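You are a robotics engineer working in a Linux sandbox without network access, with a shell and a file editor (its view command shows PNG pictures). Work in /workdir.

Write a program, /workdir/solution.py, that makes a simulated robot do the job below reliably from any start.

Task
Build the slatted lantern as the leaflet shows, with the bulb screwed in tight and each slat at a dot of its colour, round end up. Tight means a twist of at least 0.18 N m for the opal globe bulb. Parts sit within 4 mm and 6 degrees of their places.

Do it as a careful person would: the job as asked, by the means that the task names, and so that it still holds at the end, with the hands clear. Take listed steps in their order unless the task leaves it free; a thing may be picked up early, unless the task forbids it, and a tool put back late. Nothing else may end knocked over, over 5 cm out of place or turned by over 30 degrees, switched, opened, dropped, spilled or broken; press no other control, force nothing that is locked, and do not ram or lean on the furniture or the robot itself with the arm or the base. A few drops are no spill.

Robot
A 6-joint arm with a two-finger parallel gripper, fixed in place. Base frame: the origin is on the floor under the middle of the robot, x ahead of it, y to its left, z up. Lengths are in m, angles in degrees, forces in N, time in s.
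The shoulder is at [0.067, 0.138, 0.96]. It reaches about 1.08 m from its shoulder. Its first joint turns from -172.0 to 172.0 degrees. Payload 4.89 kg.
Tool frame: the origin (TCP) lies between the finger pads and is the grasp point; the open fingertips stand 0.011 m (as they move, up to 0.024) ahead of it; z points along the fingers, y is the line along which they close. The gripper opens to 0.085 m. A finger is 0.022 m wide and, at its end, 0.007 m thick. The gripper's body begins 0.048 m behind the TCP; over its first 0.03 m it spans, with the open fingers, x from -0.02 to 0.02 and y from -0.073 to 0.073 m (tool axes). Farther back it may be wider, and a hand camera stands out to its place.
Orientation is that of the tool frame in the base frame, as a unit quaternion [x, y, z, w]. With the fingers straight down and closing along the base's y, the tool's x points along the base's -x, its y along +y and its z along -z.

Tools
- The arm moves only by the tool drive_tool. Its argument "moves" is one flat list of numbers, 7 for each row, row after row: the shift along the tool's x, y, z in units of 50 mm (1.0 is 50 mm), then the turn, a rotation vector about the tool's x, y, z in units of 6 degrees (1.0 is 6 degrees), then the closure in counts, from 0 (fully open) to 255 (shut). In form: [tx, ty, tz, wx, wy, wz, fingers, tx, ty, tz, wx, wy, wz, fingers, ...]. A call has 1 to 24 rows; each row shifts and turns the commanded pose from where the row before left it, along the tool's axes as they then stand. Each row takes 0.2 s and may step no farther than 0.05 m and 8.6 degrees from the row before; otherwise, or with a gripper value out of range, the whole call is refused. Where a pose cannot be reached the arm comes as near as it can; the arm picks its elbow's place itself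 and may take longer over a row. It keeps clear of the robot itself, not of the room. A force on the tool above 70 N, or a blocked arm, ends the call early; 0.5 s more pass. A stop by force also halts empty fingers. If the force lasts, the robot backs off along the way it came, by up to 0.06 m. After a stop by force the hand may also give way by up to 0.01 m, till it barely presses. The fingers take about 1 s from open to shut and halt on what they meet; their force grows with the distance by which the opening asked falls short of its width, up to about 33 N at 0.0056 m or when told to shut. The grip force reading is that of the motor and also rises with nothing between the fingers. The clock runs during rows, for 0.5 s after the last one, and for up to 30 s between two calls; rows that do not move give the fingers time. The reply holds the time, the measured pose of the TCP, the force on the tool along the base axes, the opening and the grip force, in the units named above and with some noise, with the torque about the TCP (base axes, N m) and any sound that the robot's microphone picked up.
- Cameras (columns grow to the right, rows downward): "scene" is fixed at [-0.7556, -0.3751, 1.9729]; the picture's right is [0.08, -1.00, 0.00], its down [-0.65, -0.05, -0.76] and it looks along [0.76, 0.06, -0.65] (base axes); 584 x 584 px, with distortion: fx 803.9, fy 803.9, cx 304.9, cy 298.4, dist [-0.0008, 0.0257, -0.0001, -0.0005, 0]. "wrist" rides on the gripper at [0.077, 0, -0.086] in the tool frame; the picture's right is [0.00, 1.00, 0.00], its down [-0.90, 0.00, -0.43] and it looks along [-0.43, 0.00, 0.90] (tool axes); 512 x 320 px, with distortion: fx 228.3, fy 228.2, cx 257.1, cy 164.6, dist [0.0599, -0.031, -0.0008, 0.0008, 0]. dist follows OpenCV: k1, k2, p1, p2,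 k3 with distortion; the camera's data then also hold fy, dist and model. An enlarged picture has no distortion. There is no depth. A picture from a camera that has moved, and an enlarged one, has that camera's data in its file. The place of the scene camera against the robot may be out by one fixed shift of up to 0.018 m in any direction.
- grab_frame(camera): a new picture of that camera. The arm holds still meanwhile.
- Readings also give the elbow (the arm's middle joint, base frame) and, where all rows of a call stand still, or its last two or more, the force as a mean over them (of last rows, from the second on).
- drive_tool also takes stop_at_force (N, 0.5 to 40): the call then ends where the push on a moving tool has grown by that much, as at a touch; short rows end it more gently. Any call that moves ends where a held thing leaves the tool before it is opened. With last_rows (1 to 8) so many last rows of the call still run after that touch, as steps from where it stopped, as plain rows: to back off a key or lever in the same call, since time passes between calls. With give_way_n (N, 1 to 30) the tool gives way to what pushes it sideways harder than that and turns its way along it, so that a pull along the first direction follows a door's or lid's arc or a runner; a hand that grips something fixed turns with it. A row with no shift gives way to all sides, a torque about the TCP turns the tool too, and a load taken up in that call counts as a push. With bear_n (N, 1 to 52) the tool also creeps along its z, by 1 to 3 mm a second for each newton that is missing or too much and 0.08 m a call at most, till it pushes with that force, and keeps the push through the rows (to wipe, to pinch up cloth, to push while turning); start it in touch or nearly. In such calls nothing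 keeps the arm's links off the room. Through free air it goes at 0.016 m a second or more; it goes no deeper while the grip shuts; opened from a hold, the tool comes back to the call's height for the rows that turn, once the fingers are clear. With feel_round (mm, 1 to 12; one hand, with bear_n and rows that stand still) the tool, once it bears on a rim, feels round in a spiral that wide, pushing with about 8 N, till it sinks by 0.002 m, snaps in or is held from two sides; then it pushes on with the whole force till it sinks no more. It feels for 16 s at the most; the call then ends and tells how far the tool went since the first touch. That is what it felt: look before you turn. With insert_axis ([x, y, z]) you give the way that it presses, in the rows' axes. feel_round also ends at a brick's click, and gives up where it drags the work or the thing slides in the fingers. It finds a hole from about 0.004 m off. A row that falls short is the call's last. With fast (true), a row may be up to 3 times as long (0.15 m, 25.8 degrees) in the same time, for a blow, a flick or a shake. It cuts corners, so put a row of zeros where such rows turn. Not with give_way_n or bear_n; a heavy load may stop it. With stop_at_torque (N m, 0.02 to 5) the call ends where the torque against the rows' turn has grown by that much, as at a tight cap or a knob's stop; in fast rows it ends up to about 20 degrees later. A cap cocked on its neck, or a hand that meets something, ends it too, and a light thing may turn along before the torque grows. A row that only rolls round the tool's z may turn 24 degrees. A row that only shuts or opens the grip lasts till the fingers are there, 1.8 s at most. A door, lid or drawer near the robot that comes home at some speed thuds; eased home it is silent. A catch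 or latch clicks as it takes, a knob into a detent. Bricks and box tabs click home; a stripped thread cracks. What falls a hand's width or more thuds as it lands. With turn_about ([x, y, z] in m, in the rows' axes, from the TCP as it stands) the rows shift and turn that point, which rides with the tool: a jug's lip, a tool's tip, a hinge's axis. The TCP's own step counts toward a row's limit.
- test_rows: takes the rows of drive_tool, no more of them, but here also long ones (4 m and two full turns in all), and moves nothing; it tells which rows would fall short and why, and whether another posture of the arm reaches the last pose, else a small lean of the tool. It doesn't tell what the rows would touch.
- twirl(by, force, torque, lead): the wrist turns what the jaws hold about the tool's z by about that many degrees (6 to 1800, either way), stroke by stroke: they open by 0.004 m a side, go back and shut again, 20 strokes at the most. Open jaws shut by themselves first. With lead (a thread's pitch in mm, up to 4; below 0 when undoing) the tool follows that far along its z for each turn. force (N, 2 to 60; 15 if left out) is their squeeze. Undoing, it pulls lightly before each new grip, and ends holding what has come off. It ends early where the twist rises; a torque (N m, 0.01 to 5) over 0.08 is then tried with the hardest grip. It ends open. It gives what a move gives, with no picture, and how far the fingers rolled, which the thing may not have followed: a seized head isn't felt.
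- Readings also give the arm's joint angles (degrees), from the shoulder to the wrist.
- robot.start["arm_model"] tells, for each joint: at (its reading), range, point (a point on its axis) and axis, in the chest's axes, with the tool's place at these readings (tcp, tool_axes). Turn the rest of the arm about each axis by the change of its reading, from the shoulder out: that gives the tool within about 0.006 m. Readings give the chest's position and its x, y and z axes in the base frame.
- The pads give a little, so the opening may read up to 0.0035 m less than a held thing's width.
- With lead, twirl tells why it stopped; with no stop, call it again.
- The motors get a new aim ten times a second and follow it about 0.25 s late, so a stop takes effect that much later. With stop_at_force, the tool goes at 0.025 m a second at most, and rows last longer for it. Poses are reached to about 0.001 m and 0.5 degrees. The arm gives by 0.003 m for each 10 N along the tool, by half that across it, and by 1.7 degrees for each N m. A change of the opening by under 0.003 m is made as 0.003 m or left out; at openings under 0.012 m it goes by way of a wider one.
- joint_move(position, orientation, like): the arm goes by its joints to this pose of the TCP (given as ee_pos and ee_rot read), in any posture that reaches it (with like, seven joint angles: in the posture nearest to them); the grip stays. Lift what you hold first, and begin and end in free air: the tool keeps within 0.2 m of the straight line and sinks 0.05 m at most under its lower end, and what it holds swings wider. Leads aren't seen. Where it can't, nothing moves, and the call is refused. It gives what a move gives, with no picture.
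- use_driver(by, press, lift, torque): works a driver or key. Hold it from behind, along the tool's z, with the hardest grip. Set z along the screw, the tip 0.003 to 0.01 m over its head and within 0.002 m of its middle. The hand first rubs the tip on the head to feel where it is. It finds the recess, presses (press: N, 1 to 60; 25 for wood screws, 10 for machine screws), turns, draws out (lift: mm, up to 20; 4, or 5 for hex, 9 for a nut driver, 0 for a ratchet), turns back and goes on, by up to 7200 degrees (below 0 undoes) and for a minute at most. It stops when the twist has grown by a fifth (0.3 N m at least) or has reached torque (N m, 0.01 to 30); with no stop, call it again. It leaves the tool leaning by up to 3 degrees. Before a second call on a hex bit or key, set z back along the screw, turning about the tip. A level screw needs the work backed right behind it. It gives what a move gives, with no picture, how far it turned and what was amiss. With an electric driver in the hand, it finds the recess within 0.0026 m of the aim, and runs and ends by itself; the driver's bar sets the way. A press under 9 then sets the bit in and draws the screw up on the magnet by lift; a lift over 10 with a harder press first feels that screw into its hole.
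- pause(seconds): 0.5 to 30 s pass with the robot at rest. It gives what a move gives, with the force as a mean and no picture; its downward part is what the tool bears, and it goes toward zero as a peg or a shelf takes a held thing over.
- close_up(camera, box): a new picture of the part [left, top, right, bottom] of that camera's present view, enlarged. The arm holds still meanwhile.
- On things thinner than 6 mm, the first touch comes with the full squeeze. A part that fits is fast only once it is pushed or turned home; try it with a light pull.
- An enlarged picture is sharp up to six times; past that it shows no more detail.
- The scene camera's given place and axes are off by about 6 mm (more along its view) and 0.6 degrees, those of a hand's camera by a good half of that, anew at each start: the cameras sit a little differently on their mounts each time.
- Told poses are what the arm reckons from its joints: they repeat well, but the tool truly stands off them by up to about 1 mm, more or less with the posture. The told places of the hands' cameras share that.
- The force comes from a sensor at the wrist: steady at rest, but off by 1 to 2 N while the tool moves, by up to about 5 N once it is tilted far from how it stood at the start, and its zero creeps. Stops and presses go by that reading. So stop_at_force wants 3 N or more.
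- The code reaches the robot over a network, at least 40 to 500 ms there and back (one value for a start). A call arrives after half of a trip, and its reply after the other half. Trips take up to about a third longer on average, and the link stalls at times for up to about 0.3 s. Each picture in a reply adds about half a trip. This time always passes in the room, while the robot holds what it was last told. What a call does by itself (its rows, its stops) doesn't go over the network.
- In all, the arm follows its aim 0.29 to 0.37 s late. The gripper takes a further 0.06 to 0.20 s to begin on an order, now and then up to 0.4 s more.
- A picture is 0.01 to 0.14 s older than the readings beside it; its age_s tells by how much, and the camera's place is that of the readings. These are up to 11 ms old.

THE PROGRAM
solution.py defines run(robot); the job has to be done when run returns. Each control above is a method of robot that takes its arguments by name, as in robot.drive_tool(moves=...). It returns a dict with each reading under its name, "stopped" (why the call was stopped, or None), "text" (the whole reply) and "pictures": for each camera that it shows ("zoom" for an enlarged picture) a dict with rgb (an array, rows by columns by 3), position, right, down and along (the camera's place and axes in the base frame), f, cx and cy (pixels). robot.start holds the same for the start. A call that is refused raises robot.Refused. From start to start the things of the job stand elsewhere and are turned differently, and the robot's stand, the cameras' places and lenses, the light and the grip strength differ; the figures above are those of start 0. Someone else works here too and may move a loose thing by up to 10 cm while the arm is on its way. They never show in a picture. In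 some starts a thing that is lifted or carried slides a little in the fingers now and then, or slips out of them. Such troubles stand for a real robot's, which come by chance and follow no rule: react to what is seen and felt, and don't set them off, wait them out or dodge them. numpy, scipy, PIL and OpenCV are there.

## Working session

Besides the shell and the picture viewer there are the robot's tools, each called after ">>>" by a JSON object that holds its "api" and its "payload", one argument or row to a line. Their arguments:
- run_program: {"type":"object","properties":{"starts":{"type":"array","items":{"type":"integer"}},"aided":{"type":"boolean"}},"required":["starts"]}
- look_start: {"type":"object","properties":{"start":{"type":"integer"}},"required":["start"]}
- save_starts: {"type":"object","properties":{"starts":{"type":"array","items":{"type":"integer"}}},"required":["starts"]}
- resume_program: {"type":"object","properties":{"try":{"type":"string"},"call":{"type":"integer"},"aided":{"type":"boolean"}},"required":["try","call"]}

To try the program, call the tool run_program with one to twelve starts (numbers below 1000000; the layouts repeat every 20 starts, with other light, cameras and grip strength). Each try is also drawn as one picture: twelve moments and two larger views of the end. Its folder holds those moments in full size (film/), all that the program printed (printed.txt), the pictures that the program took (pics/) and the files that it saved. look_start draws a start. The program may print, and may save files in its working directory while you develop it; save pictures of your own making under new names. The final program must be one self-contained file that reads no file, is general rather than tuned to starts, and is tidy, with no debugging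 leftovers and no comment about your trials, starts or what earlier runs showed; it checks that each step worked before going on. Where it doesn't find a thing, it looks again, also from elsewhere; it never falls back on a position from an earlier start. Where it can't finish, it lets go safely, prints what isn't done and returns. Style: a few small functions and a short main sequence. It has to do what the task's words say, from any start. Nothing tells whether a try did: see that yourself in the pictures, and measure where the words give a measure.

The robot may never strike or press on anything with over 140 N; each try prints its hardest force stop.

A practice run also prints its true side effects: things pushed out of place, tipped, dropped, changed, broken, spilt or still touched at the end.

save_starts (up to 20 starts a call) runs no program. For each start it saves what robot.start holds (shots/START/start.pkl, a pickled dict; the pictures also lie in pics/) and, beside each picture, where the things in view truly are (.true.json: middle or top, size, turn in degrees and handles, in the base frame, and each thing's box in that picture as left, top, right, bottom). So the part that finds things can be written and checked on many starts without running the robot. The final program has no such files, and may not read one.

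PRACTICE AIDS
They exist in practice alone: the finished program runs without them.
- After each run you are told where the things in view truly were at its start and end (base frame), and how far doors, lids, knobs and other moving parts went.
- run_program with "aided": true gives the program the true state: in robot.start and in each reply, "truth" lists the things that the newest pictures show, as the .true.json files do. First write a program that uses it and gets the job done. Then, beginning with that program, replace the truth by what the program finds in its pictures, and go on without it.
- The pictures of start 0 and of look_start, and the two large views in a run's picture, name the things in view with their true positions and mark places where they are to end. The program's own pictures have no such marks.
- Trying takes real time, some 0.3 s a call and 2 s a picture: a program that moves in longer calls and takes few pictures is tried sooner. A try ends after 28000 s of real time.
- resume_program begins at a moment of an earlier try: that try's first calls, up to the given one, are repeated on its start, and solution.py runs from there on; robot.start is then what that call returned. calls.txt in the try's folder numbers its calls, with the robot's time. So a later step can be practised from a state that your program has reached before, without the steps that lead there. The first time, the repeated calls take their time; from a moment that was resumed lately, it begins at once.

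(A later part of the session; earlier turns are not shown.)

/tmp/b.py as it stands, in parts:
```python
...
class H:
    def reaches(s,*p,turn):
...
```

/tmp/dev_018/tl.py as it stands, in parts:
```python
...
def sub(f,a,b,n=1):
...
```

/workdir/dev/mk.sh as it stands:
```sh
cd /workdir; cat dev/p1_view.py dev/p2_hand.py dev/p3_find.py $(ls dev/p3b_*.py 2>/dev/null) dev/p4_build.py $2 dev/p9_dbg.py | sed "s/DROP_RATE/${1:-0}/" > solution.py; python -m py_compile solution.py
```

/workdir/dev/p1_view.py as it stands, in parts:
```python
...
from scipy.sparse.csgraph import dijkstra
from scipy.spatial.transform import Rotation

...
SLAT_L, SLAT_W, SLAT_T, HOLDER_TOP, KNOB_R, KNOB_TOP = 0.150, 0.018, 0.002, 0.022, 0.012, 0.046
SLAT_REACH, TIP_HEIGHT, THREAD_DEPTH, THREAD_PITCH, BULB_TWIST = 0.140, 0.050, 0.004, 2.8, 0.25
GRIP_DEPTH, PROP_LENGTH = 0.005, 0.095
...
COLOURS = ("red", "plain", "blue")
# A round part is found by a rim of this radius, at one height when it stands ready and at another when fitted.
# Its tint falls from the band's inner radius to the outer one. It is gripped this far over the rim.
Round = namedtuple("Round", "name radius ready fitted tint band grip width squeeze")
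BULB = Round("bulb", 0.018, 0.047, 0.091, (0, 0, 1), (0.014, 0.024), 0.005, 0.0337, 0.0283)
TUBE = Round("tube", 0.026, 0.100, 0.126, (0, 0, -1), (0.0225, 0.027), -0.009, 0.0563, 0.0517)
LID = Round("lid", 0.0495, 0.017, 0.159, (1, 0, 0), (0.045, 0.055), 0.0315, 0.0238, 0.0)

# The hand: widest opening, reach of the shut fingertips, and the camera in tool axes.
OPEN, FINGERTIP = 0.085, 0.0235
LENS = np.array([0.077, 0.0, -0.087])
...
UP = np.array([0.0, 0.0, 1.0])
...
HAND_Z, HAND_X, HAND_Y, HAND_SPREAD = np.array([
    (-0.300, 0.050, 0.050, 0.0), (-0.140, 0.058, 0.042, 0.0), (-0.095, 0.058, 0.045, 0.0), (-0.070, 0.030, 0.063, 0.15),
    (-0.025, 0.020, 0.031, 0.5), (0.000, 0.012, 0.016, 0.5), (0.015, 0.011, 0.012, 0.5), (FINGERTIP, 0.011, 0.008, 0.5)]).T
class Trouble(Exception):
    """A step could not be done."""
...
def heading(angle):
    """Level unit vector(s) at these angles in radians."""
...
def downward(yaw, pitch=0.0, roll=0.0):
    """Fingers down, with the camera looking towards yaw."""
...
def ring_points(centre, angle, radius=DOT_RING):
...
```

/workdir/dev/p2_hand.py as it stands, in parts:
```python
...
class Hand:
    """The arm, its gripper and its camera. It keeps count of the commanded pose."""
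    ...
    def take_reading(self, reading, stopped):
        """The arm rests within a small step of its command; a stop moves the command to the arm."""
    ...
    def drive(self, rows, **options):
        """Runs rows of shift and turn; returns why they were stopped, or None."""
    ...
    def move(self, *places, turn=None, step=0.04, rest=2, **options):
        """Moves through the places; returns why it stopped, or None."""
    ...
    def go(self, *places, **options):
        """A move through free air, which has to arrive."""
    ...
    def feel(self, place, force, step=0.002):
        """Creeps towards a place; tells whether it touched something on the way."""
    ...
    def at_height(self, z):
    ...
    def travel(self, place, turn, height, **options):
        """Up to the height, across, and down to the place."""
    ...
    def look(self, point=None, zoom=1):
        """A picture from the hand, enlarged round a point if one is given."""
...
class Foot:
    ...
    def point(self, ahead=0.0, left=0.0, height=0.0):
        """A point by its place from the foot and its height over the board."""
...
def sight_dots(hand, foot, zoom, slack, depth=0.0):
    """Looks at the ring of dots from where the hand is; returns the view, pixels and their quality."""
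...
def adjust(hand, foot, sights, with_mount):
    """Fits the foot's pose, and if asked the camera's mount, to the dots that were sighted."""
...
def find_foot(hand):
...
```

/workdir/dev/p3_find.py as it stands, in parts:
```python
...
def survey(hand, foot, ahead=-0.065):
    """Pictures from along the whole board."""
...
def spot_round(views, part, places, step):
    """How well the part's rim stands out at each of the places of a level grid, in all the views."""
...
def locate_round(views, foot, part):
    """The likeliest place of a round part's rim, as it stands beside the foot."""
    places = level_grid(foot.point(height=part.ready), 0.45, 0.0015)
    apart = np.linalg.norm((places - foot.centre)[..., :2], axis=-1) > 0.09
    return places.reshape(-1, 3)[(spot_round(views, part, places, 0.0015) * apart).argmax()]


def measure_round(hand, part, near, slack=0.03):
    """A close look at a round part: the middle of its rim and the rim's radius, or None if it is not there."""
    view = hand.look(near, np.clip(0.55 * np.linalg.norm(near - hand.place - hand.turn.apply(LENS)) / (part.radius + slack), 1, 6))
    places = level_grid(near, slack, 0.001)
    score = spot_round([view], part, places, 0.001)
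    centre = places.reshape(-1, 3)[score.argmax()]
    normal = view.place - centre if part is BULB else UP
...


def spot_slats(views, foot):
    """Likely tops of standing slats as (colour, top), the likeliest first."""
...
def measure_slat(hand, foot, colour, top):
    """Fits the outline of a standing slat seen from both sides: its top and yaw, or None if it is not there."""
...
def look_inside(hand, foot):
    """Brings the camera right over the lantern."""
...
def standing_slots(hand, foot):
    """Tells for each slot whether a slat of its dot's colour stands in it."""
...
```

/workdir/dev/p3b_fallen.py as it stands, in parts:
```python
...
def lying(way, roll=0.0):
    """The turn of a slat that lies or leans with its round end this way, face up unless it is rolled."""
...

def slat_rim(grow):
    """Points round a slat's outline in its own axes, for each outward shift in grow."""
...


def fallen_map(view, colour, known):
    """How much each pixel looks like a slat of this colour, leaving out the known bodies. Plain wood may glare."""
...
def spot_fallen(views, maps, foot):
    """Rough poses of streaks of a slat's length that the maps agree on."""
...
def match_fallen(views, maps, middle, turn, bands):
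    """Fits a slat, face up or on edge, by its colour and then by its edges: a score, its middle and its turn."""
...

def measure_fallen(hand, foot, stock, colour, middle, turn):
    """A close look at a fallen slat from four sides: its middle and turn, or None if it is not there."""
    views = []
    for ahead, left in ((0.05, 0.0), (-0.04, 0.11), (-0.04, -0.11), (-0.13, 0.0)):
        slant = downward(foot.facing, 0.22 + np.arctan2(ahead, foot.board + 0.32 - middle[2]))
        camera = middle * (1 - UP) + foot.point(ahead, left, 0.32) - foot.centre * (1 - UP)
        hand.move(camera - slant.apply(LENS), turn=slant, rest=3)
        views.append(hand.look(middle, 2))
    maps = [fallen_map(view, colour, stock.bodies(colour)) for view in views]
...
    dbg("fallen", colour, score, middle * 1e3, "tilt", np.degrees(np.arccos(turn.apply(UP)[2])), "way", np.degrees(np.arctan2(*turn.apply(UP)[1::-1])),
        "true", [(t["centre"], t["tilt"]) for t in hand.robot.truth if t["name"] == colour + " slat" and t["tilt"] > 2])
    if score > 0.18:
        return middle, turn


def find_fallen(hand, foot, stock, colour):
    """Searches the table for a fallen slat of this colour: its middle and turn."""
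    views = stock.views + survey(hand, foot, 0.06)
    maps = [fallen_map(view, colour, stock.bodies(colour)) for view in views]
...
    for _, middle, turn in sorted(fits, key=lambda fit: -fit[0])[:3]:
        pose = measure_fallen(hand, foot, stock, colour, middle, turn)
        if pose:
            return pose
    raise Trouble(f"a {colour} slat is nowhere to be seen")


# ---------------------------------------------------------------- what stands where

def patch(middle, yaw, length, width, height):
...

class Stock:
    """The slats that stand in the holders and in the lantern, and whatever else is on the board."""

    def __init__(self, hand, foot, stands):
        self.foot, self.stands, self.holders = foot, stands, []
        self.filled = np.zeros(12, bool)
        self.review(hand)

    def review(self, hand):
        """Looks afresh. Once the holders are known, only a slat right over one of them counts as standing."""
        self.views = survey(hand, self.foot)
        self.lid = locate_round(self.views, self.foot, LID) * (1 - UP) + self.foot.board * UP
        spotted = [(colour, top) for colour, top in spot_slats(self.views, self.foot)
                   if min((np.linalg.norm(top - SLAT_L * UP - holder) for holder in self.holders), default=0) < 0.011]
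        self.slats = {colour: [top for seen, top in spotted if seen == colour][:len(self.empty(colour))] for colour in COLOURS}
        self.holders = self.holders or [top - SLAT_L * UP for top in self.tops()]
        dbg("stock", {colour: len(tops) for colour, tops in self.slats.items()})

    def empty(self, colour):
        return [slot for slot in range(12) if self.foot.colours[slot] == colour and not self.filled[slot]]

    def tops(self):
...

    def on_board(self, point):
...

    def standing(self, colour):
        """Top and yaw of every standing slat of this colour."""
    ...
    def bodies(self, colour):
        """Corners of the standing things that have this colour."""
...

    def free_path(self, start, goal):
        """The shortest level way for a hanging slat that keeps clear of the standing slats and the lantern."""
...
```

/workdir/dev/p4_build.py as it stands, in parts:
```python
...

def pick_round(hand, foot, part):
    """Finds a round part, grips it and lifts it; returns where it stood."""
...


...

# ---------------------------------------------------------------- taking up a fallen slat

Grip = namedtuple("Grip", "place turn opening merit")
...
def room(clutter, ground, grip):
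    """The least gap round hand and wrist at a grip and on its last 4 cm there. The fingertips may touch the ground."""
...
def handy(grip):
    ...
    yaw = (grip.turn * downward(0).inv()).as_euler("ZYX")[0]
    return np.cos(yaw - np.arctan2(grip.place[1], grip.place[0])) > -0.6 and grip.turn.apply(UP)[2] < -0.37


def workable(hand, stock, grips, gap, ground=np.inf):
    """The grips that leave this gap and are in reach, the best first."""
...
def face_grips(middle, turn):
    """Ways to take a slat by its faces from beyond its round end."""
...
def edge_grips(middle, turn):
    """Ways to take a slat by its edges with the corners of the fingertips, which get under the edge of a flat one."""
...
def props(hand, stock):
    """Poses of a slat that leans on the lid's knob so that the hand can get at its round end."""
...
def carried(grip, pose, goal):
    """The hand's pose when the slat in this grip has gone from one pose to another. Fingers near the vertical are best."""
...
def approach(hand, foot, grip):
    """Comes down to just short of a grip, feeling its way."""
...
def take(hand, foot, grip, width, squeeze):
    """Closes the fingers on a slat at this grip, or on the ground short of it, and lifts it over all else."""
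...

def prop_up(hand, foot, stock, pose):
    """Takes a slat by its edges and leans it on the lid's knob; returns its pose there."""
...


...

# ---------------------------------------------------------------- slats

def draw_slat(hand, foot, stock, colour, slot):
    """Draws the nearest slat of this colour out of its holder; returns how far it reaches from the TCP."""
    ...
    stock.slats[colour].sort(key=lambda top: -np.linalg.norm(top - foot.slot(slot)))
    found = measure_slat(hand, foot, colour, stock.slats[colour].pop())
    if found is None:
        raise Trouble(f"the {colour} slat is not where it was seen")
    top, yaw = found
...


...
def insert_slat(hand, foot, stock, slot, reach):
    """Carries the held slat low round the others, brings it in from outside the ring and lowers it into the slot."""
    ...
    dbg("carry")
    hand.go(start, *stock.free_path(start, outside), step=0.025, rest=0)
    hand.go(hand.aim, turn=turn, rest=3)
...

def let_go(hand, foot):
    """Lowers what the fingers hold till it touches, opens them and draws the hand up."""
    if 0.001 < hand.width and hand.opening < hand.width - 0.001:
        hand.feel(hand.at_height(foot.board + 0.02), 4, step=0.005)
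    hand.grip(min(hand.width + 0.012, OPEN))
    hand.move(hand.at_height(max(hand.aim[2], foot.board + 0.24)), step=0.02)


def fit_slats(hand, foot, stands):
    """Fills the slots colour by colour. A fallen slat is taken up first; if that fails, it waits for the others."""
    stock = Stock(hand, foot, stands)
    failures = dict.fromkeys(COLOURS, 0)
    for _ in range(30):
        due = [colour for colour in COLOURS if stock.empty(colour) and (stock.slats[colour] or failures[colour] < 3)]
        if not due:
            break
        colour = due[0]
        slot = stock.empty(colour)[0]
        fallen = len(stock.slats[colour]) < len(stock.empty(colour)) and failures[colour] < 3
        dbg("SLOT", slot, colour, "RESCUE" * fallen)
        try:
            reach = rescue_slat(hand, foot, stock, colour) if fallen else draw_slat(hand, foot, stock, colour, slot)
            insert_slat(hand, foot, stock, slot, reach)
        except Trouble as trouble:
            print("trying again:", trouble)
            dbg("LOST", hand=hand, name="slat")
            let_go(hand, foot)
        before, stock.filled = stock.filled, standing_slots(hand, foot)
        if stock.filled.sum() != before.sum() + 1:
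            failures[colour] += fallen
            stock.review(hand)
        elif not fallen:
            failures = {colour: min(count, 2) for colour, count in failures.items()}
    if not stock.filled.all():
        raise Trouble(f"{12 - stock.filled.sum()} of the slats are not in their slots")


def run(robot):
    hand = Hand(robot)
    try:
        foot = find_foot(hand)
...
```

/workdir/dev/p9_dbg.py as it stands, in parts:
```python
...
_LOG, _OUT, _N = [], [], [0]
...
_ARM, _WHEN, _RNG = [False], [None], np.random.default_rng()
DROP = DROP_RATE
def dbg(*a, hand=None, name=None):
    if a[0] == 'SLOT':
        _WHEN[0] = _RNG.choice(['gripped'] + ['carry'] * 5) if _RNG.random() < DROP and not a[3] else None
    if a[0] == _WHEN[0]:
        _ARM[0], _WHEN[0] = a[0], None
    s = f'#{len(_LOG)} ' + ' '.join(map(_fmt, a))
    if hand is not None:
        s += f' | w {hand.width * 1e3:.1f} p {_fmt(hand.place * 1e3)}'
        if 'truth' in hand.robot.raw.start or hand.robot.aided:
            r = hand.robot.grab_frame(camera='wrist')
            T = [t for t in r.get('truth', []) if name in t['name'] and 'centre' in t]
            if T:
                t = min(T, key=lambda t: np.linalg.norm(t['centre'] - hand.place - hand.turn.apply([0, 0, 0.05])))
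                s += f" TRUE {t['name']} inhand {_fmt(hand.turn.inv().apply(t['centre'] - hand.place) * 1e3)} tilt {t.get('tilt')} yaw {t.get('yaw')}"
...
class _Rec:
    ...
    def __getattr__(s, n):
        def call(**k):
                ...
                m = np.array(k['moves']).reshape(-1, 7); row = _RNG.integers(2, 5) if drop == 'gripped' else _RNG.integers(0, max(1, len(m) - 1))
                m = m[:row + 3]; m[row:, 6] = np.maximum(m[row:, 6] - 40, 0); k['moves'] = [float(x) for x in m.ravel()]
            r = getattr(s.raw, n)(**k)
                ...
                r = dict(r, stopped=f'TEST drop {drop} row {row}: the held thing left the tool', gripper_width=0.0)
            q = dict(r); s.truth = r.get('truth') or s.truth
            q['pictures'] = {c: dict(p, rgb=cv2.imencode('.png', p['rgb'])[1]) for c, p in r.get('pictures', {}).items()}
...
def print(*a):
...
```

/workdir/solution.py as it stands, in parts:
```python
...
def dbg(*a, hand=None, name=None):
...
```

```bash
cd /workdir/dev; cat > /tmp/e.py <<'E'
from tl import *
s=open('p3b_fallen.py').read()
a=s.index('def measure_fallen'); b=s.index('# ---------------------------------------------------------------- what stands where')
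s=s[:a]+'''def measure_fallen(hand, foot, stock, colour, middle, turn):
    """A close look at a fallen slat from four sides: a score, its middle and its turn."""
    views, outward = [], np.arctan2(middle[1], middle[0])
    back = max(0.0, np.hypot(*middle[:2]) - 0.68, (middle - foot.centre) @ heading(foot.facing) - 0.04)
    for ahead, left in np.array([(0.05, 0.0), (-0.04, 0.11), (-0.04, -0.11), (-0.13, 0.0)]) - (back, 0):
        slant = downward(outward, 0.22 + np.arctan2(ahead, foot.board + 0.32 - middle[2]))
        camera = middle * (1 - UP) + ahead * heading(outward) + left * heading(outward + np.pi / 2) + (foot.board + 0.32) * UP
        hand.move(camera - slant.apply(LENS), turn=slant, rest=3)
        views.append(hand.look(middle, 2))
    maps = [fallen_map(view, colour, stock.bodies(colour)) for view in views]
    score, middle, turn = match_fallen(views, maps, middle, turn, (0.002, 0.0015))
    dbg("fallen", colour, score, middle * 1e3, "tilt", np.degrees(np.arccos(turn.apply(UP)[2])), "way", np.degrees(np.arctan2(*turn.apply(UP)[1::-1])), "true", [(t["centre"], t["tilt"]) for t in hand.robot.truth if t["name"] == colour + " slat" and t["tilt"] > 2])
    return score * (-0.022 < lower_end(middle, turn) - foot.board < 0.05), middle, turn


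def find_fallen(hand, foot, stock, colour):
    """Searches the table for a fallen slat of this colour: its middle and turn."""
    views = stock.views + survey(hand, foot, 0.06)
    maps = [fallen_map(view, colour, stock.bodies(colour)) for view in views]
    fits = [match_fallen(views, maps, *rough, (0.003,)) for rough in spot_fallen(views, maps, foot)]
    best = (0.0,)
    for _, *pose in sorted(fits, key=lambda fit: -fit[0])[:3]:
        if best[0] < 0.33:
            best = max(best, measure_fallen(hand, foot, stock, colour, *pose), key=lambda fit: fit[0])
    if best[0] < 0.17:
        raise Trouble(f"a {colour} slat is nowhere to be seen")
    return best[1:]


'''+s[b:]
s=s.replace('''def slat_rim(grow):''','''def lower_end(middle, turn):
    return middle[2] - SLAT_L / 2 * abs(turn.apply(UP)[2])


def slat_rim(grow):''')
a=s.index('class Stock'); b=s.index('    def empty(self')
s=s[:a]+'''class Stock:
    """The slats that stand in the holders and in the lantern, and whatever else is on the board."""

    def __init__(self, foot):
        self.foot, self.holders, self.stands, self.filled = foot, [], [], np.zeros(12, bool)
        self.views, self.slats, self.lid = [], {}, None

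    def review(self, hand, anywhere=False):
        """Looks afresh. Unless it may stand anywhere, only a slat right over a known holder counts as standing."""
        self.views = survey(hand, self.foot)
        self.lid = locate_round(self.views, self.foot, LID)[1] * (1 - UP) + self.foot.board * UP
        spotted = [(colour, top) for colour, top in spot_slats(self.views, self.foot) if anywhere or self.over_holder(top)]
        self.slats = {colour: [top for seen, top in spotted if seen == colour][:len(self.empty(colour))] for colour in COLOURS}
        self.holders += [top - SLAT_L * UP for top in self.tops() if not self.over_holder(top)]
        dbg("stock", {colour: len(tops) for colour, tops in self.slats.items()}, len(self.holders))

    def over_holder(self, top, holders=None):
        return any(np.linalg.norm(top - SLAT_L * UP - holder) < 0.011 for holder in holders or self.holders)

'''+s[b:]
a=s.index('    def free_path'); 
s=s[:a].rstrip()+'''


def free_path(start, goal, posts):
    """The shortest level way that keeps clear of the posts, which are given as place and radius."""
    nodes = np.vstack([start, goal] + [ring_points(post, 0, 1.1 * radius) for post, radius in posts]) * (1 - UP)
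    legs = nodes[None] - nodes[:, None]
    cost = np.linalg.norm(legs, axis=-1) + 0.003
    for post, radius in posts:
        towards = (post * (1 - UP) - nodes)[:, None]
        share = np.clip((towards * legs).sum(-1) / ((legs ** 2).sum(-1) + 1e-12), 0, 1)
        cost += 100 * np.clip(radius - np.linalg.norm(towards - share[..., None] * legs, axis=-1), 0, None)
    following = dijkstra(cost, indices=1, return_predecessors=True)[1]
    path = [following[0]]
    while path[-1] != 1:
        path.append(following[path[-1]])
    return nodes[path] + start[2] * UP
'''
open('p3b_fallen.py','w').write(s)

sub('p3_find','''    """The likeliest place of a round part's rim, as it stands beside the foot."""''','''    """The likeliest place of a round part's rim as it stands beside the foot, after its score."""''')
sub('p3_find','''    return places.reshape(-1, 3)[(spot_round(views, part, places, 0.0015) * apart).argmax()]''','''    score = spot_round(views, part, places, 0.0015) * apart
    return score.max(), places.reshape(-1, 3)[score.argmax()]''')
sub('p3_find','"""A close look at a round part: the middle of its rim and the rim\'s radius, or None if it is not there."""','"""A close look at a round part: the middle of its rim, or None if it is not there."""')
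sub('p1_view','''# Its tint falls from the band's inner radius to the outer one. It is gripped this far over the rim.
Round = namedtuple("Round", "name radius ready fitted tint band grip width squeeze")
BULB = Round("bulb", 0.018, 0.047, 0.091, (0, 0, 1), (0.014, 0.024), 0.005, 0.0337, 0.0283)
TUBE = Round("tube", 0.026, 0.100, 0.126, (0, 0, -1), (0.0225, 0.027), -0.009, 0.0563, 0.0517)
LID = Round("lid", 0.0495, 0.017, 0.159, (1, 0, 0), (0.045, 0.055), 0.0315, 0.0238, 0.0)
''','''# Its tint falls from the band's inner radius to the outer one. It is gripped this far over the rim, where it has
# this width, by an opening of squeeze. It goes down by its entry and is pushed till it is within slack of its seat.
Round = namedtuple("Round", "name radius ready fitted tint band grip width squeeze entry push slack")
BULB = Round("bulb", 0.018, 0.047, 0.091, (0, 0, 1), (0.014, 0.024), 0.005, 0.0337, 0.0283, 0.044, 10, 0.008)
TUBE = Round("tube", 0.026, 0.100, 0.126, (0, 0, -1), (0.0225, 0.027), -0.020, 0.0563, 0.0517, 0.115, 5, 0.024)
LID = Round("lid", 0.0495, 0.017, 0.159, (1, 0, 0), (0.045, 0.055), 0.0315, 0.0238, 0.0, 0.040, 5, 0.003)
''')
sub('p1_view','TIP_HEIGHT, THREAD_DEPTH, THREAD_PITCH, BULB_TWIST = 0.140, 0.050, 0.004, 2.8, 0.25','TIP_HEIGHT, THREAD_PITCH, BULB_TWIST = 0.140, 0.050, 2.8, 0.25')
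sub('p1_view','from scipy.spatial.transform','from scipy.spatial import KDTree\nfrom scipy.spatial.transform')

s=open('p4_build.py').read()
a=s.index('def pick_round'); b=s.index('# ---------------------------------------------------------------- taking up a fallen slat')
s=s[:a]+'''def let_go(hand, foot):
    """Lowers what the fingers still hold till it touches, opens them and brings the hand back over the foot."""
    if 0.001 < hand.width and hand.opening < hand.width - 0.001:
        hand.feel(hand.at_height(foot.board + 0.02), 4, step=0.005)
    hand.grip(min(hand.width + 0.012, OPEN))
    hand.move(hand.at_height(max(hand.aim[2], foot.board + 0.24)), step=0.02, rest=0)
    hand.move(foot.point(height=0.24), turn=downward(foot.facing))


def find_round(hand, foot, stock, part):
    """Looks for a round part on the board, if need be from a second line, and then from close by."""
    stock.review(hand, anywhere=not stock.filled.any())
    score, rim = locate_round(stock.views, foot, part)
    if score < 0.66:
        score, rim = locate_round(stock.views + survey(hand, foot, 0.06), foot, part)
    dbg("located", part.name, score)
    if score > 0.5:
        hand.travel(rim + 0.07 * UP, downward(foot.facing), foot.board + 0.22)
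        rim = measure_round(hand, part, rim)
    if score <= 0.5 or rim is None:
        raise Trouble(f"the {part.name} is not to be seen")
    return rim


def lift_round(hand, part, rim):
    hand.opening = min(part.width + 0.025, OPEN)
    hand.go(hand.aim * UP + rim * (1 - UP))
    if hand.feel(rim + part.grip * UP, 5, step=0.005):
        raise Trouble(f"the fingers met something on the way to the {part.name}")
    if abs(hand.grip(part.squeeze) - part.width) > 0.003:
        raise Trouble(f"the {part.name} is not between the fingers")
    dbg("gripped", hand=hand, name=part.name)
    hand.go(hand.aim + 0.03 * UP, step=0.01, rest=0)


def lower_round(hand, part, rim):
    """Brings the held part down till its rim is at this place, feeling round if it stops short; tells if it got there."""
    seat = rim + part.grip * UP
    hand.travel(seat + part.entry * UP + SKEW(part), hand.aim_turn, hand.aim[2], step=0.025)
    dbg("hover", hand=hand, name=part.name)
    hand.feel(hand.at_height(seat[2] - 0.003), part.push, step=0.0025)
    if hand.place[2] > seat[2] + part.slack:
        dbg("short", (hand.place - seat) * 1e3, hand.force, hand=hand, name=part.name)
        hand.drive([[0] * 6] * 2, bear_n=part.push, feel_round=6)
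    dbg("set", (hand.place - seat) * 1e3, hand.force, hand=hand, name=part.name)
    return hand.place[2] < seat[2] + part.slack


def screw_in(hand):
    """Turns the bulb till it is tight. One that jams at once or never gets tight is undone again."""
    def twirl(by, **options):
        reading = hand.robot.twirl(by=by, force=15, lead=np.sign(by) * THREAD_PITCH, **options)
        hand.take_reading(reading, "twirled")
        hand.opening = hand.width
        dbg("twirl", reading["fingers rolled"], reading["stopped"], hand=hand, name="bulb")
        return reading["fingers rolled"], "torque asked" in (reading["stopped"] or "")

    rolled = 0
    for _ in range(2):
        turned, tight = twirl(900, torque=BULB_TWIST)
        rolled += turned
        if tight and rolled > 180 + JAM():
            return
        if tight:
            break
    twirl(-min(rolled, 720) - 90)
    raise Trouble("the bulb did not go down its thread")


def move_round(hand, foot, stock, part, rim):
    """Takes a round part low round the holders to the foot's front, then up and into its seat, or else back."""
    lift_round(hand, part, rim)
    if np.linalg.norm((rim - foot.centre)[:2]) > 0.05:
        stock.stands += [rim] * (part is BULB)
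        posts = [(holder, 0.07) for holder in stock.holders] + [(foot.centre, 0.125)]
        dbg("carry", part.name)
        hand.go(*free_path(hand.aim, foot.point(-0.135), posts), step=0.025, rest=0)
    if not lower_round(hand, part, foot.point(height=part.fitted)):
        hand.go(hand.at_height(foot.board + 0.27))
        lower_round(hand, part, rim)
        raise Trouble(f"the {part.name} did not go into its seat")
    if part is BULB:
        screw_in(hand)
    hand.grip(min(part.width + 0.025, OPEN))


def fit_round(hand, foot, stock, part):
    """Fits the bulb, the tube or the lid. One that is then seen off the lantern's middle is set anew."""
    seat, rim = foot.point(height=part.fitted), None
    for _ in range(5):
        try:
            move_round(hand, foot, stock, part, find_round(hand, foot, stock, part) if rim is None else rim)
            placed = True
        except Trouble as trouble:
            print("trying again:", trouble)
            dbg("LOST", hand=hand, name=part.name)
            placed = False
        let_go(hand, foot)
        hand.move(seat + 0.085 * UP, rest=3)
        rim = measure_round(hand, part, seat, 0.015)
        if placed and (part is BULB or rim is None or np.linalg.norm(rim - seat) < 0.003):
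            return
    raise Trouble(f"the {part.name} is not in its place")


'''+s[b:]
a=s.index('def prop_up'); b=s.index('# ---------------------------------------------------------------- slats')
s=s[:a]+'''def plan_prop(hand, stock, pose):
    """A grip on a slat's edges and a pose on the lid's knob that it can be brought to, or None."""
    goals = list(props(hand, stock))
    return next(((grip, goal) for gap in (0.005, 0.001) for grip in workable(hand, stock, edge_grips(*pose), gap, lower_end(*pose))
                 for goal in sorted(goals, key=lambda goal: -carried(grip, pose, goal).merit)
                 if next(workable(hand, stock, [carried(grip, pose, goal)], gap), None)), None)


def prop_up(hand, foot, pose, grip, goal):
    """Takes a slat by its edges and leans it on the lid's knob."""
    dbg("edge grip", pose[1].inv().apply(grip.place - pose[0]) * 1e3, "tilt", np.degrees(np.arccos(-grip.turn.apply(UP)[2])), "way", np.degrees(np.arctan2(*goal[1].apply(UP)[1::-1]) - foot.facing))
    rest = carried(take(hand, foot, grip, SLAT_W, SLAT_W - 0.003), pose, goal)
    approach(hand, foot, rest)
    hand.feel(rest.place - 0.001 * UP, 3)
    dbg("laid", (hand.place - rest.place) * 1e3, hand.force, hand=hand, name="slat")
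    hand.grip(grip.opening)
    hand.go(hand.aim - 0.04 * rest.turn.apply(UP), step=0.01, rest=0)


def shifts(stock, middle, turn):
    """Level shifts that a slat can make over the board, first those that leave the most room to grip it."""
    clutter, board = stock.clutter(), stock.foot.board
    low, outline = KDTree(clutter[clutter[:, 2] < board + 0.03, :2]), middle + turn.apply(slat_rim(np.zeros(1))[0])

    def gap(shift):
        return min(low.query((outline + shift)[:, :2])[0].min(), 0.004)

    def gain(shift):
        grips = filter(handy, edge_grips(middle + shift, lying(turn.apply(UP))))
        return np.sort([min(room(clutter, board, grip), 0.01) for grip in grips])[-20:].mean() - np.linalg.norm(shift) / 100

    ways = [length * way for length in (0.03, 0.06) for way in heading(np.radians(np.arange(0, 360, 30)))]
    return sorted((shift for shift in ways if stock.on_board(middle + shift)
                   and min(gap(shift * share) for share in (0.25, 0.5, 0.75, 1)) > gap(0) - 0.002), key=gain, reverse=True)


def drag(hand, foot, stock, middle, turn):
    """Sets the shut fingertips on a slat that cannot be gripped and slides it to where there is more room."""
    clutter, touches = stock.clutter(), []
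    for along, yaw, pitch in product(np.linspace(-0.06, 0.06, 5), np.radians(np.arange(0, 360, 30)), np.linspace(-0.7, 0.7, 5)):
        spot = middle + turn.apply(UP) * along
        tip = downward(yaw, pitch).apply([np.sign(pitch) * -HAND_X[-1], 0, FINGERTIP])
        touches.append(Grip(spot - tip, downward(yaw, pitch), 0.0, -spot[2] / 2 - abs(along) / 30 - abs(pitch) / 300))
    for shift in shifts(stock, middle, turn):
        clear = (touch for touch in touches if room(clutter, foot.board, touch._replace(place=touch.place + shift)) > 0.002)
        touch = next(workable(hand, stock, clear, 0.002), None)
        if touch:
            dbg("drag", shift * 1e3, turn.inv().apply(touch.place - middle) * 1e3, "tilt", np.degrees(np.arccos(-touch.turn.apply(UP)[2])))
            hand.opening = 0.0
            approach(hand, foot, touch._replace(place=touch.place + 0.005 * UP))
            hand.feel(touch.place + 0.015 * UP, 4)
            hand.feel(touch.place - 0.008 * UP, 5, step=0.001)
            dbg("pressed", (hand.place - touch.place) * 1e3, hand.force)
            hand.feel(hand.aim + shift, 12, step=0.004)
            dbg("dragged", (hand.place - touch.place) * 1e3, hand.force, hand=hand, name="slat")
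            hand.go(hand.aim - 0.04 * touch.turn.apply(UP), step=0.01, rest=0)
            return
    raise Trouble("there is no room to take up the fallen slat")


def rescue_slat(hand, foot, stock, colour):
    """Takes up a fallen slat so that it hangs from the fingers by its round end; returns how far it reaches."""
    pose = find_fallen(hand, foot, stock, colour)
    for _ in range(5):
        grip = next(workable(hand, stock, face_grips(*pose), 0.001), None)
        if grip:
            taken = take(hand, foot, grip, SLAT_T, 0.0)
            hand.go(hand.aim, turn=downward((taken.turn * downward(0).inv()).as_euler("ZYX")[0]))
            return np.linalg.norm(pose[0] - taken.place) + SLAT_L / 2
        plan = None if FORCE_DRAG() else plan_prop(hand, stock, pose)
        if plan:
            prop_up(hand, foot, pose, *plan)
        else:
            drag(hand, foot, stock, *pose)
        hand.move(hand.at_height(foot.board + 0.23), rest=0)
        hand.opening = OPEN
        score, *pose = measure_fallen(hand, foot, stock, colour, *plan[1]) if plan else (0.0,)
        if score < 0.33:
            stock.review(hand)
            pose = find_fallen(hand, foot, stock, colour)
    raise Trouble(f"the fallen {colour} slat could not be taken up")


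'''+s[b:]
s=s.replace('''    found = measure_slat(hand, foot, colour, stock.slats[colour].pop())
    if found is None:
''','''    top = stock.slats[colour].pop()
    found = measure_slat(hand, foot, colour, top)
    if found is None:
        stock.holders = [holder for holder in stock.holders if not stock.over_holder(top, [holder])]
''')
s=s.replace('''    hand.go(start, *stock.free_path(start, outside), step=0.025, rest=0)''','''    posts = [(top, 0.028) for top in stock.tops()] + [(foot.centre, 0.068)]
    hand.go(start, *free_path(start, outside, posts), step=0.025, rest=0)''')
s=s.replace("grip.turn.apply(UP)[2] < -0.37","grip.turn.apply(UP)[2] < -0.37")
a=s.index('def let_go(hand, foot):\n    """Lowers what the fingers hold')
s=s[:a]+'''def fit_slat(hand, foot, stock, colour, fallen):
    """Brings one slat to the next empty slot of its colour; tells whether one more is then seen to stand."""
    slot, before = stock.empty(colour)[0], stock.filled.sum()
    dbg("SLOT", slot, colour, "RESCUE" * fallen)
    try:
        reach = rescue_slat(hand, foot, stock, colour) if fallen else draw_slat(hand, foot, stock, colour, slot)
        insert_slat(hand, foot, stock, slot, reach)
    except Trouble as trouble:
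        print("trying again:", trouble)
        dbg("LOST", hand=hand, name="slat")
        let_go(hand, foot)
    stock.filled = standing_slots(hand, foot)
    return stock.filled.sum() == before + 1


def fit_slats(hand, foot, stock):
    """Fills the slots colour by colour. A fallen slat is taken up first; if that fails, it waits for the others."""
    stock.review(hand, anywhere=True)
    failures = dict.fromkeys(COLOURS, 0)
    for _ in range(36):
        due = [colour for colour in COLOURS if stock.empty(colour) and (stock.slats[colour] or failures[colour] < 4)]
        if not due:
            break
        colour = due[0]
        fallen = len(stock.slats[colour]) < len(stock.empty(colour)) and failures[colour] < 4
        if not fit_slat(hand, foot, stock, colour, fallen):
            failures[colour] += fallen
            stock.review(hand, anywhere=fallen and failures[colour] % 2 == 0)
        elif fallen:
            failures[colour] = 0
        else:
            failures = {colour: min(count, 3) for colour, count in failures.items()}
    if not stock.filled.all():
        raise Trouble(f"{12 - stock.filled.sum()} of the slats are not in their slots")


def run(robot):
    hand, foot, todo = Hand(robot), None, ["bulb", "tube", "slats", "lid"]
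    try:
        foot = find_foot(hand)
        dbg("foot", foot.centre * 1e3, np.degrees(foot.angle), np.degrees(foot.facing), hand.mount[:3] * 1e3, np.degrees(hand.mount[3:]))
        stock = Stock(foot)
        fit_round(hand, foot, stock, BULB)
        todo.remove("bulb")
        track_foot(hand, foot)
        fit_round(hand, foot, stock, TUBE)
        todo.remove("tube")
        fit_slats(hand, foot, stock)
        todo.remove("slats")
        fit_round(hand, foot, stock, LID)
        todo.remove("lid")
    except (Trouble, robot.Refused) as trouble:
        print(f"not done: {', '.join(todo)} ({trouble})")
        dbg("end", hand=hand, name="")
    if foot:
        let_go(hand, foot)
        hand.move(foot.point(-0.15, height=0.32))
'''
s=s.replace('''def let_go(hand, foot):
    """Lowers what the fingers still''','''def track_foot(hand, foot):
    """Measures the foot again, since it has some play and the bulb's twist may have turned it."""
    look_inside(hand, foot)
    adjust(hand, foot, [sight_dots(hand, foot, 2.4, 0.01)], False)
    dbg("foot", foot.centre * 1e3, np.degrees(foot.angle))


def let_go(hand, foot):
    """Lowers what the fingers still''')
open('p4_build.py','w').write(s)
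E
/tmp/py /tmp/e.py; grep -n "stands" p3b_fallen.py p4_build.py
```

```text
p3b_fallen.py:131:# ---------------------------------------------------------------- what stands where
p3b_fallen.py:144:        self.foot, self.holders, self.stands, self.filled = foot, [], [], np.zeros(12, bool)
p3b_fallen.py:191:        points += [patch(stand * (1 - UP), 0, 0.024, 0, foot.board + HOLDER_TOP) for stand in self.stands]
p4_build.py:85:        stock.stands += [rim] * (part is BULB)
```

```bash
cd /workdir/dev; cat > /tmp/e.py <<'E'
from tl import *
sub('p4_build','stock.stands += [rim] * (part is BULB)','stock.stands += [rim] * (part is not LID)')
sub('p9_dbg','''DROP = DROP_RATE
def dbg(*a, hand=None, name=None):
''','''DROP = DROP_RATE
TESTS, _DONE = "TEST_LIST".split(','), set()
def _once(test, key=''):
    if test in TESTS and (test, key) not in _DONE:
        _DONE.add((test, key)); _OUT.append(f'#{len(_LOG)} TEST {test} {key}'); return True
    return False
def SKEW(part): return _once('skew', part.name) * heading(_RNG.random() * 6.28) * 0.005
def JAM(): return 1000 * _once('jam')
def FORCE_DRAG(): return _once('drag', _N[0])
def dbg(*a, hand=None, name=None):
    _N[0] += a[0] == 'SLOT'
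    if a[0] == 'carry' and a[1:] and a[1] != 'bulb' and _once('fall', a[1]):
        _ARM[0] = 'carry'
''')
sub('p9_dbg','m[row:, 6] = np.maximum(m[row:, 6] - 40, 0)','m[row:, 6] = 255 * (1 - (s.width + 0.012) / OPEN)')
sub('p9_dbg',"q = dict(r);","s.width = r.get('gripper_width', s.__dict__.get('width')); q = dict(r);")
open('mk.sh','w').write('''cd /workdir; cat dev/p1_view.py dev/p2_hand.py dev/p3_find.py dev/p3b_fallen.py dev/p4_build.py $3 dev/p9_dbg.py | sed "s/DROP_RATE/${1:-0}/; s/TEST_LIST/$2/" > solution.py; python -m py_compile solution.py\n''')
open('x_rounds.py','w').write('''

def fit_slats(hand, foot, stock):
    raise Trouble("test ends here")
''')
E
/tmp/py /tmp/e.py; sh mk.sh 0 skew,jam,fall dev/x_rounds.py; python -m pyflakes ../solution.py 2>&1 | head
```

```text
python3.13: No module named pyflakes
```

>>> {"api": "run_program", "payload": {
  "starts": [0,4,7,14],
  "aided": true
}}

```text
start 0: the program ran to its end; ended at 549 s after 184 calls; force stops 0; side effects: none; picture: runs/027_start0/film.png
truly, at the start (base frame, m): diffuser tube middle [0.236, -0.491, 0.809], turned -135.0 degrees; red slat middle [0.651, -0.224, 0.834], turned -45.0 degrees; plain slat middle [0.352, -0.411, 0.834], turned -45.0 degrees; blue slat middle [0.622, -0.254, 0.834], turned -45.0 degrees; red slat middle [0.381, -0.381, 0.834], turned -45.0 degrees; plain slat middle [0.322, -0.44, 0.834], turned -45.0 degrees; blue slat middle [0.681, -0.194, 0.834], turned -45.0 degrees; red slat middle [0.565, -0.197, 0.834], turned -45.0 degrees; plain slat middle [0.378, -0.497, 0.834], turned -45.0 degrees; blue slat middle [0.438, -0.437, 0.834], turned -45.0 degrees; red slat middle [0.408, -0.467, 0.834], turned -45.0 degrees; plain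 slat middle [0.595, -0.167, 0.834], turned -45.0 degrees; blue slat middle [0.625, -0.138, 0.834], turned -45.0 degrees; lantern lid middle [0.344, -0.588, 0.782], turned -135.0 degrees; opal globe bulb middle [0.713, -0.099, 0.791], turned -135.0 degrees
truly, at the end (base frame, m): diffuser tube middle [0.517, -0.333, 0.841], turned -137.0 degrees; red slat middle [0.651, -0.224, 0.834], turned -45.0 degrees; plain slat middle [0.351, -0.411, 0.834], turned -45.0 degrees; blue slat middle [0.621, -0.254, 0.834], turned -45.0 degrees; red slat middle [0.381, -0.381, 0.834], turned -45.0 degrees; plain slat middle [0.322, -0.441, 0.834], turned -45.0 degrees; blue slat middle [0.681, -0.195, 0.834], turned -45.0 degrees; red slat middle [0.565, -0.197, 0.834], turned -45.0 degrees; plain slat middle [0.378, -0.497, 0.834], turned -45.0 degrees; blue slat middle [0.438, -0.438, 0.834], turned -45.0 degrees; red slat middle [0.408, -0.468, 0.834], turned -45.0 degrees; plain slat middle [0.595, -0.168, 0.834], turned -45.0 degrees; blue slat middle [0.624, -0.138, 0.834], turned -45.0 degrees; lantern lid middle [0.344, -0.588, 0.782], turned -135.0 degrees; opal globe bulb middle [0.517, -0.333, 0.841], turned 118.0 degrees; lantern foot middle [0.517, -0.33, 0.798], turned -143.0 degrees
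not done: tube, slats, lid (the tube is not in its place)

start 4: the program ran to its end; ended at 408 s after 152 calls; force stops 0; side effects: none; picture: runs/027_start4/film.png
truly, at the start (base frame, m): diffuser tube middle [0.201, -0.526, 0.809], turned -135.0 degrees; red slat middle [0.616, -0.259, 0.834], turned -45.0 degrees; plain slat middle [0.316, -0.446, 0.834], turned -45.0 degrees; blue slat middle [0.586, -0.289, 0.834], turned -45.0 degrees; red slat middle [0.346, -0.416, 0.834], turned -45.0 degrees; plain slat middle [0.287, -0.476, 0.834], turned -45.0 degrees; blue slat middle [0.646, -0.23, 0.834], turned -45.0 degrees; red slat middle [0.53, -0.232, 0.834], turned -45.0 degrees; plain slat middle [0.343, -0.532, 0.834], turned -45.0 degrees; blue slat middle [0.403, -0.473, 0.834], turned -45.0 degrees; red slat middle [0.373, -0.502, 0.834], turned -45.0 degrees; plain slat middle [0.56, -0.203, 0.834], turned -45.0 degrees; blue slat middle [0.589, -0.173, 0.834], turned -45.0 degrees; lantern lid middle [0.308, -0.624, 0.782], turned -135.0 degrees; opal globe bulb middle [0.678, -0.134, 0.791], turned -135.0 degrees; lantern foot middle [0.484, -0.371, 0.791], turned -135.0 degrees
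truly, at the end (base frame, m): diffuser tube middle [0.483, -0.37, 0.835], turned -132.0 degrees; red slat middle [0.616, -0.259, 0.834], turned -45.0 degrees; plain slat middle [0.316, -0.446, 0.834], turned -45.0 degrees; blue slat middle [0.586, -0.289, 0.834], turned -45.0 degrees; red slat middle [0.346, -0.416, 0.834], turned -45.0 degrees; plain slat middle [0.286, -0.476, 0.834], turned -45.0 degrees; blue slat middle [0.646, -0.23, 0.834], turned -45.0 degrees; red slat middle [0.53, -0.233, 0.834], turned -45.0 degrees; plain slat middle [0.343, -0.532, 0.834], turned -45.0 degrees; blue slat middle [0.402, -0.473, 0.834], turned -45.0 degrees; red slat middle [0.373, -0.503, 0.834], turned -45.0 degrees; plain slat middle [0.559, -0.203, 0.834], turned -45.0 degrees; blue slat middle [0.589, -0.173, 0.834], turned -45.0 degrees; lantern lid middle [0.308, -0.624, 0.782], turned -135.0 degrees; opal globe bulb middle [0.483, -0.37, 0.835], turned 132.0 degrees; lantern foot middle [0.484, -0.37, 0.791], turned -134.0 degrees
not done: slats, lid (test ends here)

start 7: the program ran to its end; ended at 249 s after 148 calls; force stops 0; side effects: none; picture: runs/027_start7/film.png
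truly, at the start (base frame, m): diffuser tube middle [0.272, -0.455, 0.809], turned -135.0 degrees; red slat middle [0.687, -0.188, 0.834], turned -45.0 degrees; plain slat middle [0.387, -0.375, 0.834], turned -45.0 degrees; blue slat middle [0.657, -0.218, 0.834], turned -45.0 degrees; red slat middle [0.417, -0.345, 0.834], turned -45.0 degrees; plain slat middle [0.357, -0.405, 0.834], turned -45.0 degrees; blue slat middle [0.717, -0.159, 0.834], turned -45.0 degrees; red slat middle [0.601, -0.162, 0.834], turned -45.0 degrees; plain slat middle [0.414, -0.461, 0.834], turned -45.0 degrees; blue slat middle [0.473, -0.402, 0.834], turned -45.0 degrees; red slat middle [0.444, -0.432, 0.834], turned -45.0 degrees; plain slat middle [0.63, -0.132, 0.834], turned -45.0 degrees; blue slat middle [0.66, -0.102, 0.834], turned -45.0 degrees; lantern lid middle [0.379, -0.553, 0.782], turned -135.0 degrees; opal globe bulb middle [0.748, -0.063, 0.791], turned -135.0 degrees; lantern foot middle [0.554, -0.3, 0.791], turned -135.0 degrees
truly, at the end (base frame, m): diffuser tube middle [0.272, -0.455, 0.809], turned -135.0 degrees; red slat middle [0.687, -0.189, 0.834], turned -45.0 degrees; plain slat middle [0.387, -0.375, 0.834], turned -45.0 degrees; blue slat middle [0.657, -0.219, 0.834], turned -45.0 degrees; red slat middle [0.416, -0.346, 0.834], turned -45.0 degrees; plain slat middle [0.357, -0.405, 0.834], turned -45.0 degrees; blue slat middle [0.716, -0.159, 0.834], turned -45.0 degrees; red slat middle [0.6, -0.162, 0.834], turned -45.0 degrees; plain slat middle [0.414, -0.462, 0.834], turned -45.0 degrees; blue slat middle [0.473, -0.402, 0.834], turned -45.0 degrees; red slat middle [0.443, -0.432, 0.834], turned -45.0 degrees; plain slat middle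 [0.63, -0.132, 0.834], turned -45.0 degrees; blue slat middle [0.66, -0.103, 0.834], turned -45.0 degrees; lantern lid middle [0.379, -0.553, 0.782], turned -135.0 degrees; opal globe bulb middle [0.763, -0.088, 0.78], turned -155.0 degrees; lantern foot middle [0.555, -0.299, 0.791], turned -135.0 degrees
not done: bulb, tube, slats, lid (the bulb is not in its place)

start 14: the program ran to its end; ended at 309 s after 198 calls; force stops 0; side effects: none; picture: runs/027_start14/film.png
truly, at the start (base frame, m): diffuser tube middle [0.271, -0.597, 0.809], turned -135.0 degrees; red slat middle [0.687, -0.33, 0.834], turned -45.0 degrees; plain slat middle [0.387, -0.517, 0.834], turned -45.0 degrees; blue slat middle [0.657, -0.36, 0.834], turned -45.0 degrees; red slat middle [0.417, -0.487, 0.834], turned -45.0 degrees; plain slat middle [0.357, -0.546, 0.834], turned -45.0 degrees; blue slat middle [0.717, -0.3, 0.834], turned -45.0 degrees; red slat middle [0.601, -0.303, 0.834], turned -45.0 degrees; plain slat middle [0.414, -0.603, 0.834], turned -45.0 degrees; blue slat middle [0.473, -0.544, 0.834], turned -45.0 degrees; red slat middle [0.444, -0.573, 0.834], turned -45.0 degrees; plain slat middle [0.63, -0.273, 0.834], turned -45.0 degrees; blue slat middle [0.66, -0.244, 0.834], turned -45.0 degrees; lantern lid middle [0.379, -0.694, 0.782], turned -135.0 degrees; opal globe bulb middle [0.748, -0.205, 0.791], turned -135.0 degrees; lantern foot middle [0.554, -0.441, 0.791], turned -135.0 degrees
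truly, at the end (base frame, m): diffuser tube middle [0.271, -0.597, 0.809], turned -135.0 degrees; red slat middle [0.686, -0.33, 0.834], turned -45.0 degrees; plain slat middle [0.387, -0.517, 0.834], turned -45.0 degrees; blue slat middle [0.657, -0.36, 0.834], turned -45.0 degrees; red slat middle [0.416, -0.487, 0.834], turned -45.0 degrees; plain slat middle [0.357, -0.547, 0.834], turned -45.0 degrees; blue slat middle [0.716, -0.301, 0.834], turned -45.0 degrees; red slat middle [0.6, -0.303, 0.834], turned -45.0 degrees; plain slat middle [0.413, -0.603, 0.834], turned -45.0 degrees; blue slat middle [0.473, -0.544, 0.834], turned -45.0 degrees; red slat middle [0.443, -0.574, 0.834], turned -45.0 degrees; plain slat middle [0.63, -0.274, 0.834], turned -45.0 degrees; blue slat middle [0.66, -0.244, 0.834], turned -45.0 degrees; lantern lid middle [0.379, -0.694, 0.782], turned -135.0 degrees; opal globe bulb middle [0.775, -0.219, 0.772], turned 179.0 degrees; lantern foot middle [0.553, -0.441, 0.791], turned -135.0 degrees
not done: bulb, tube, slats, lid (the bulb is not in its place)
```

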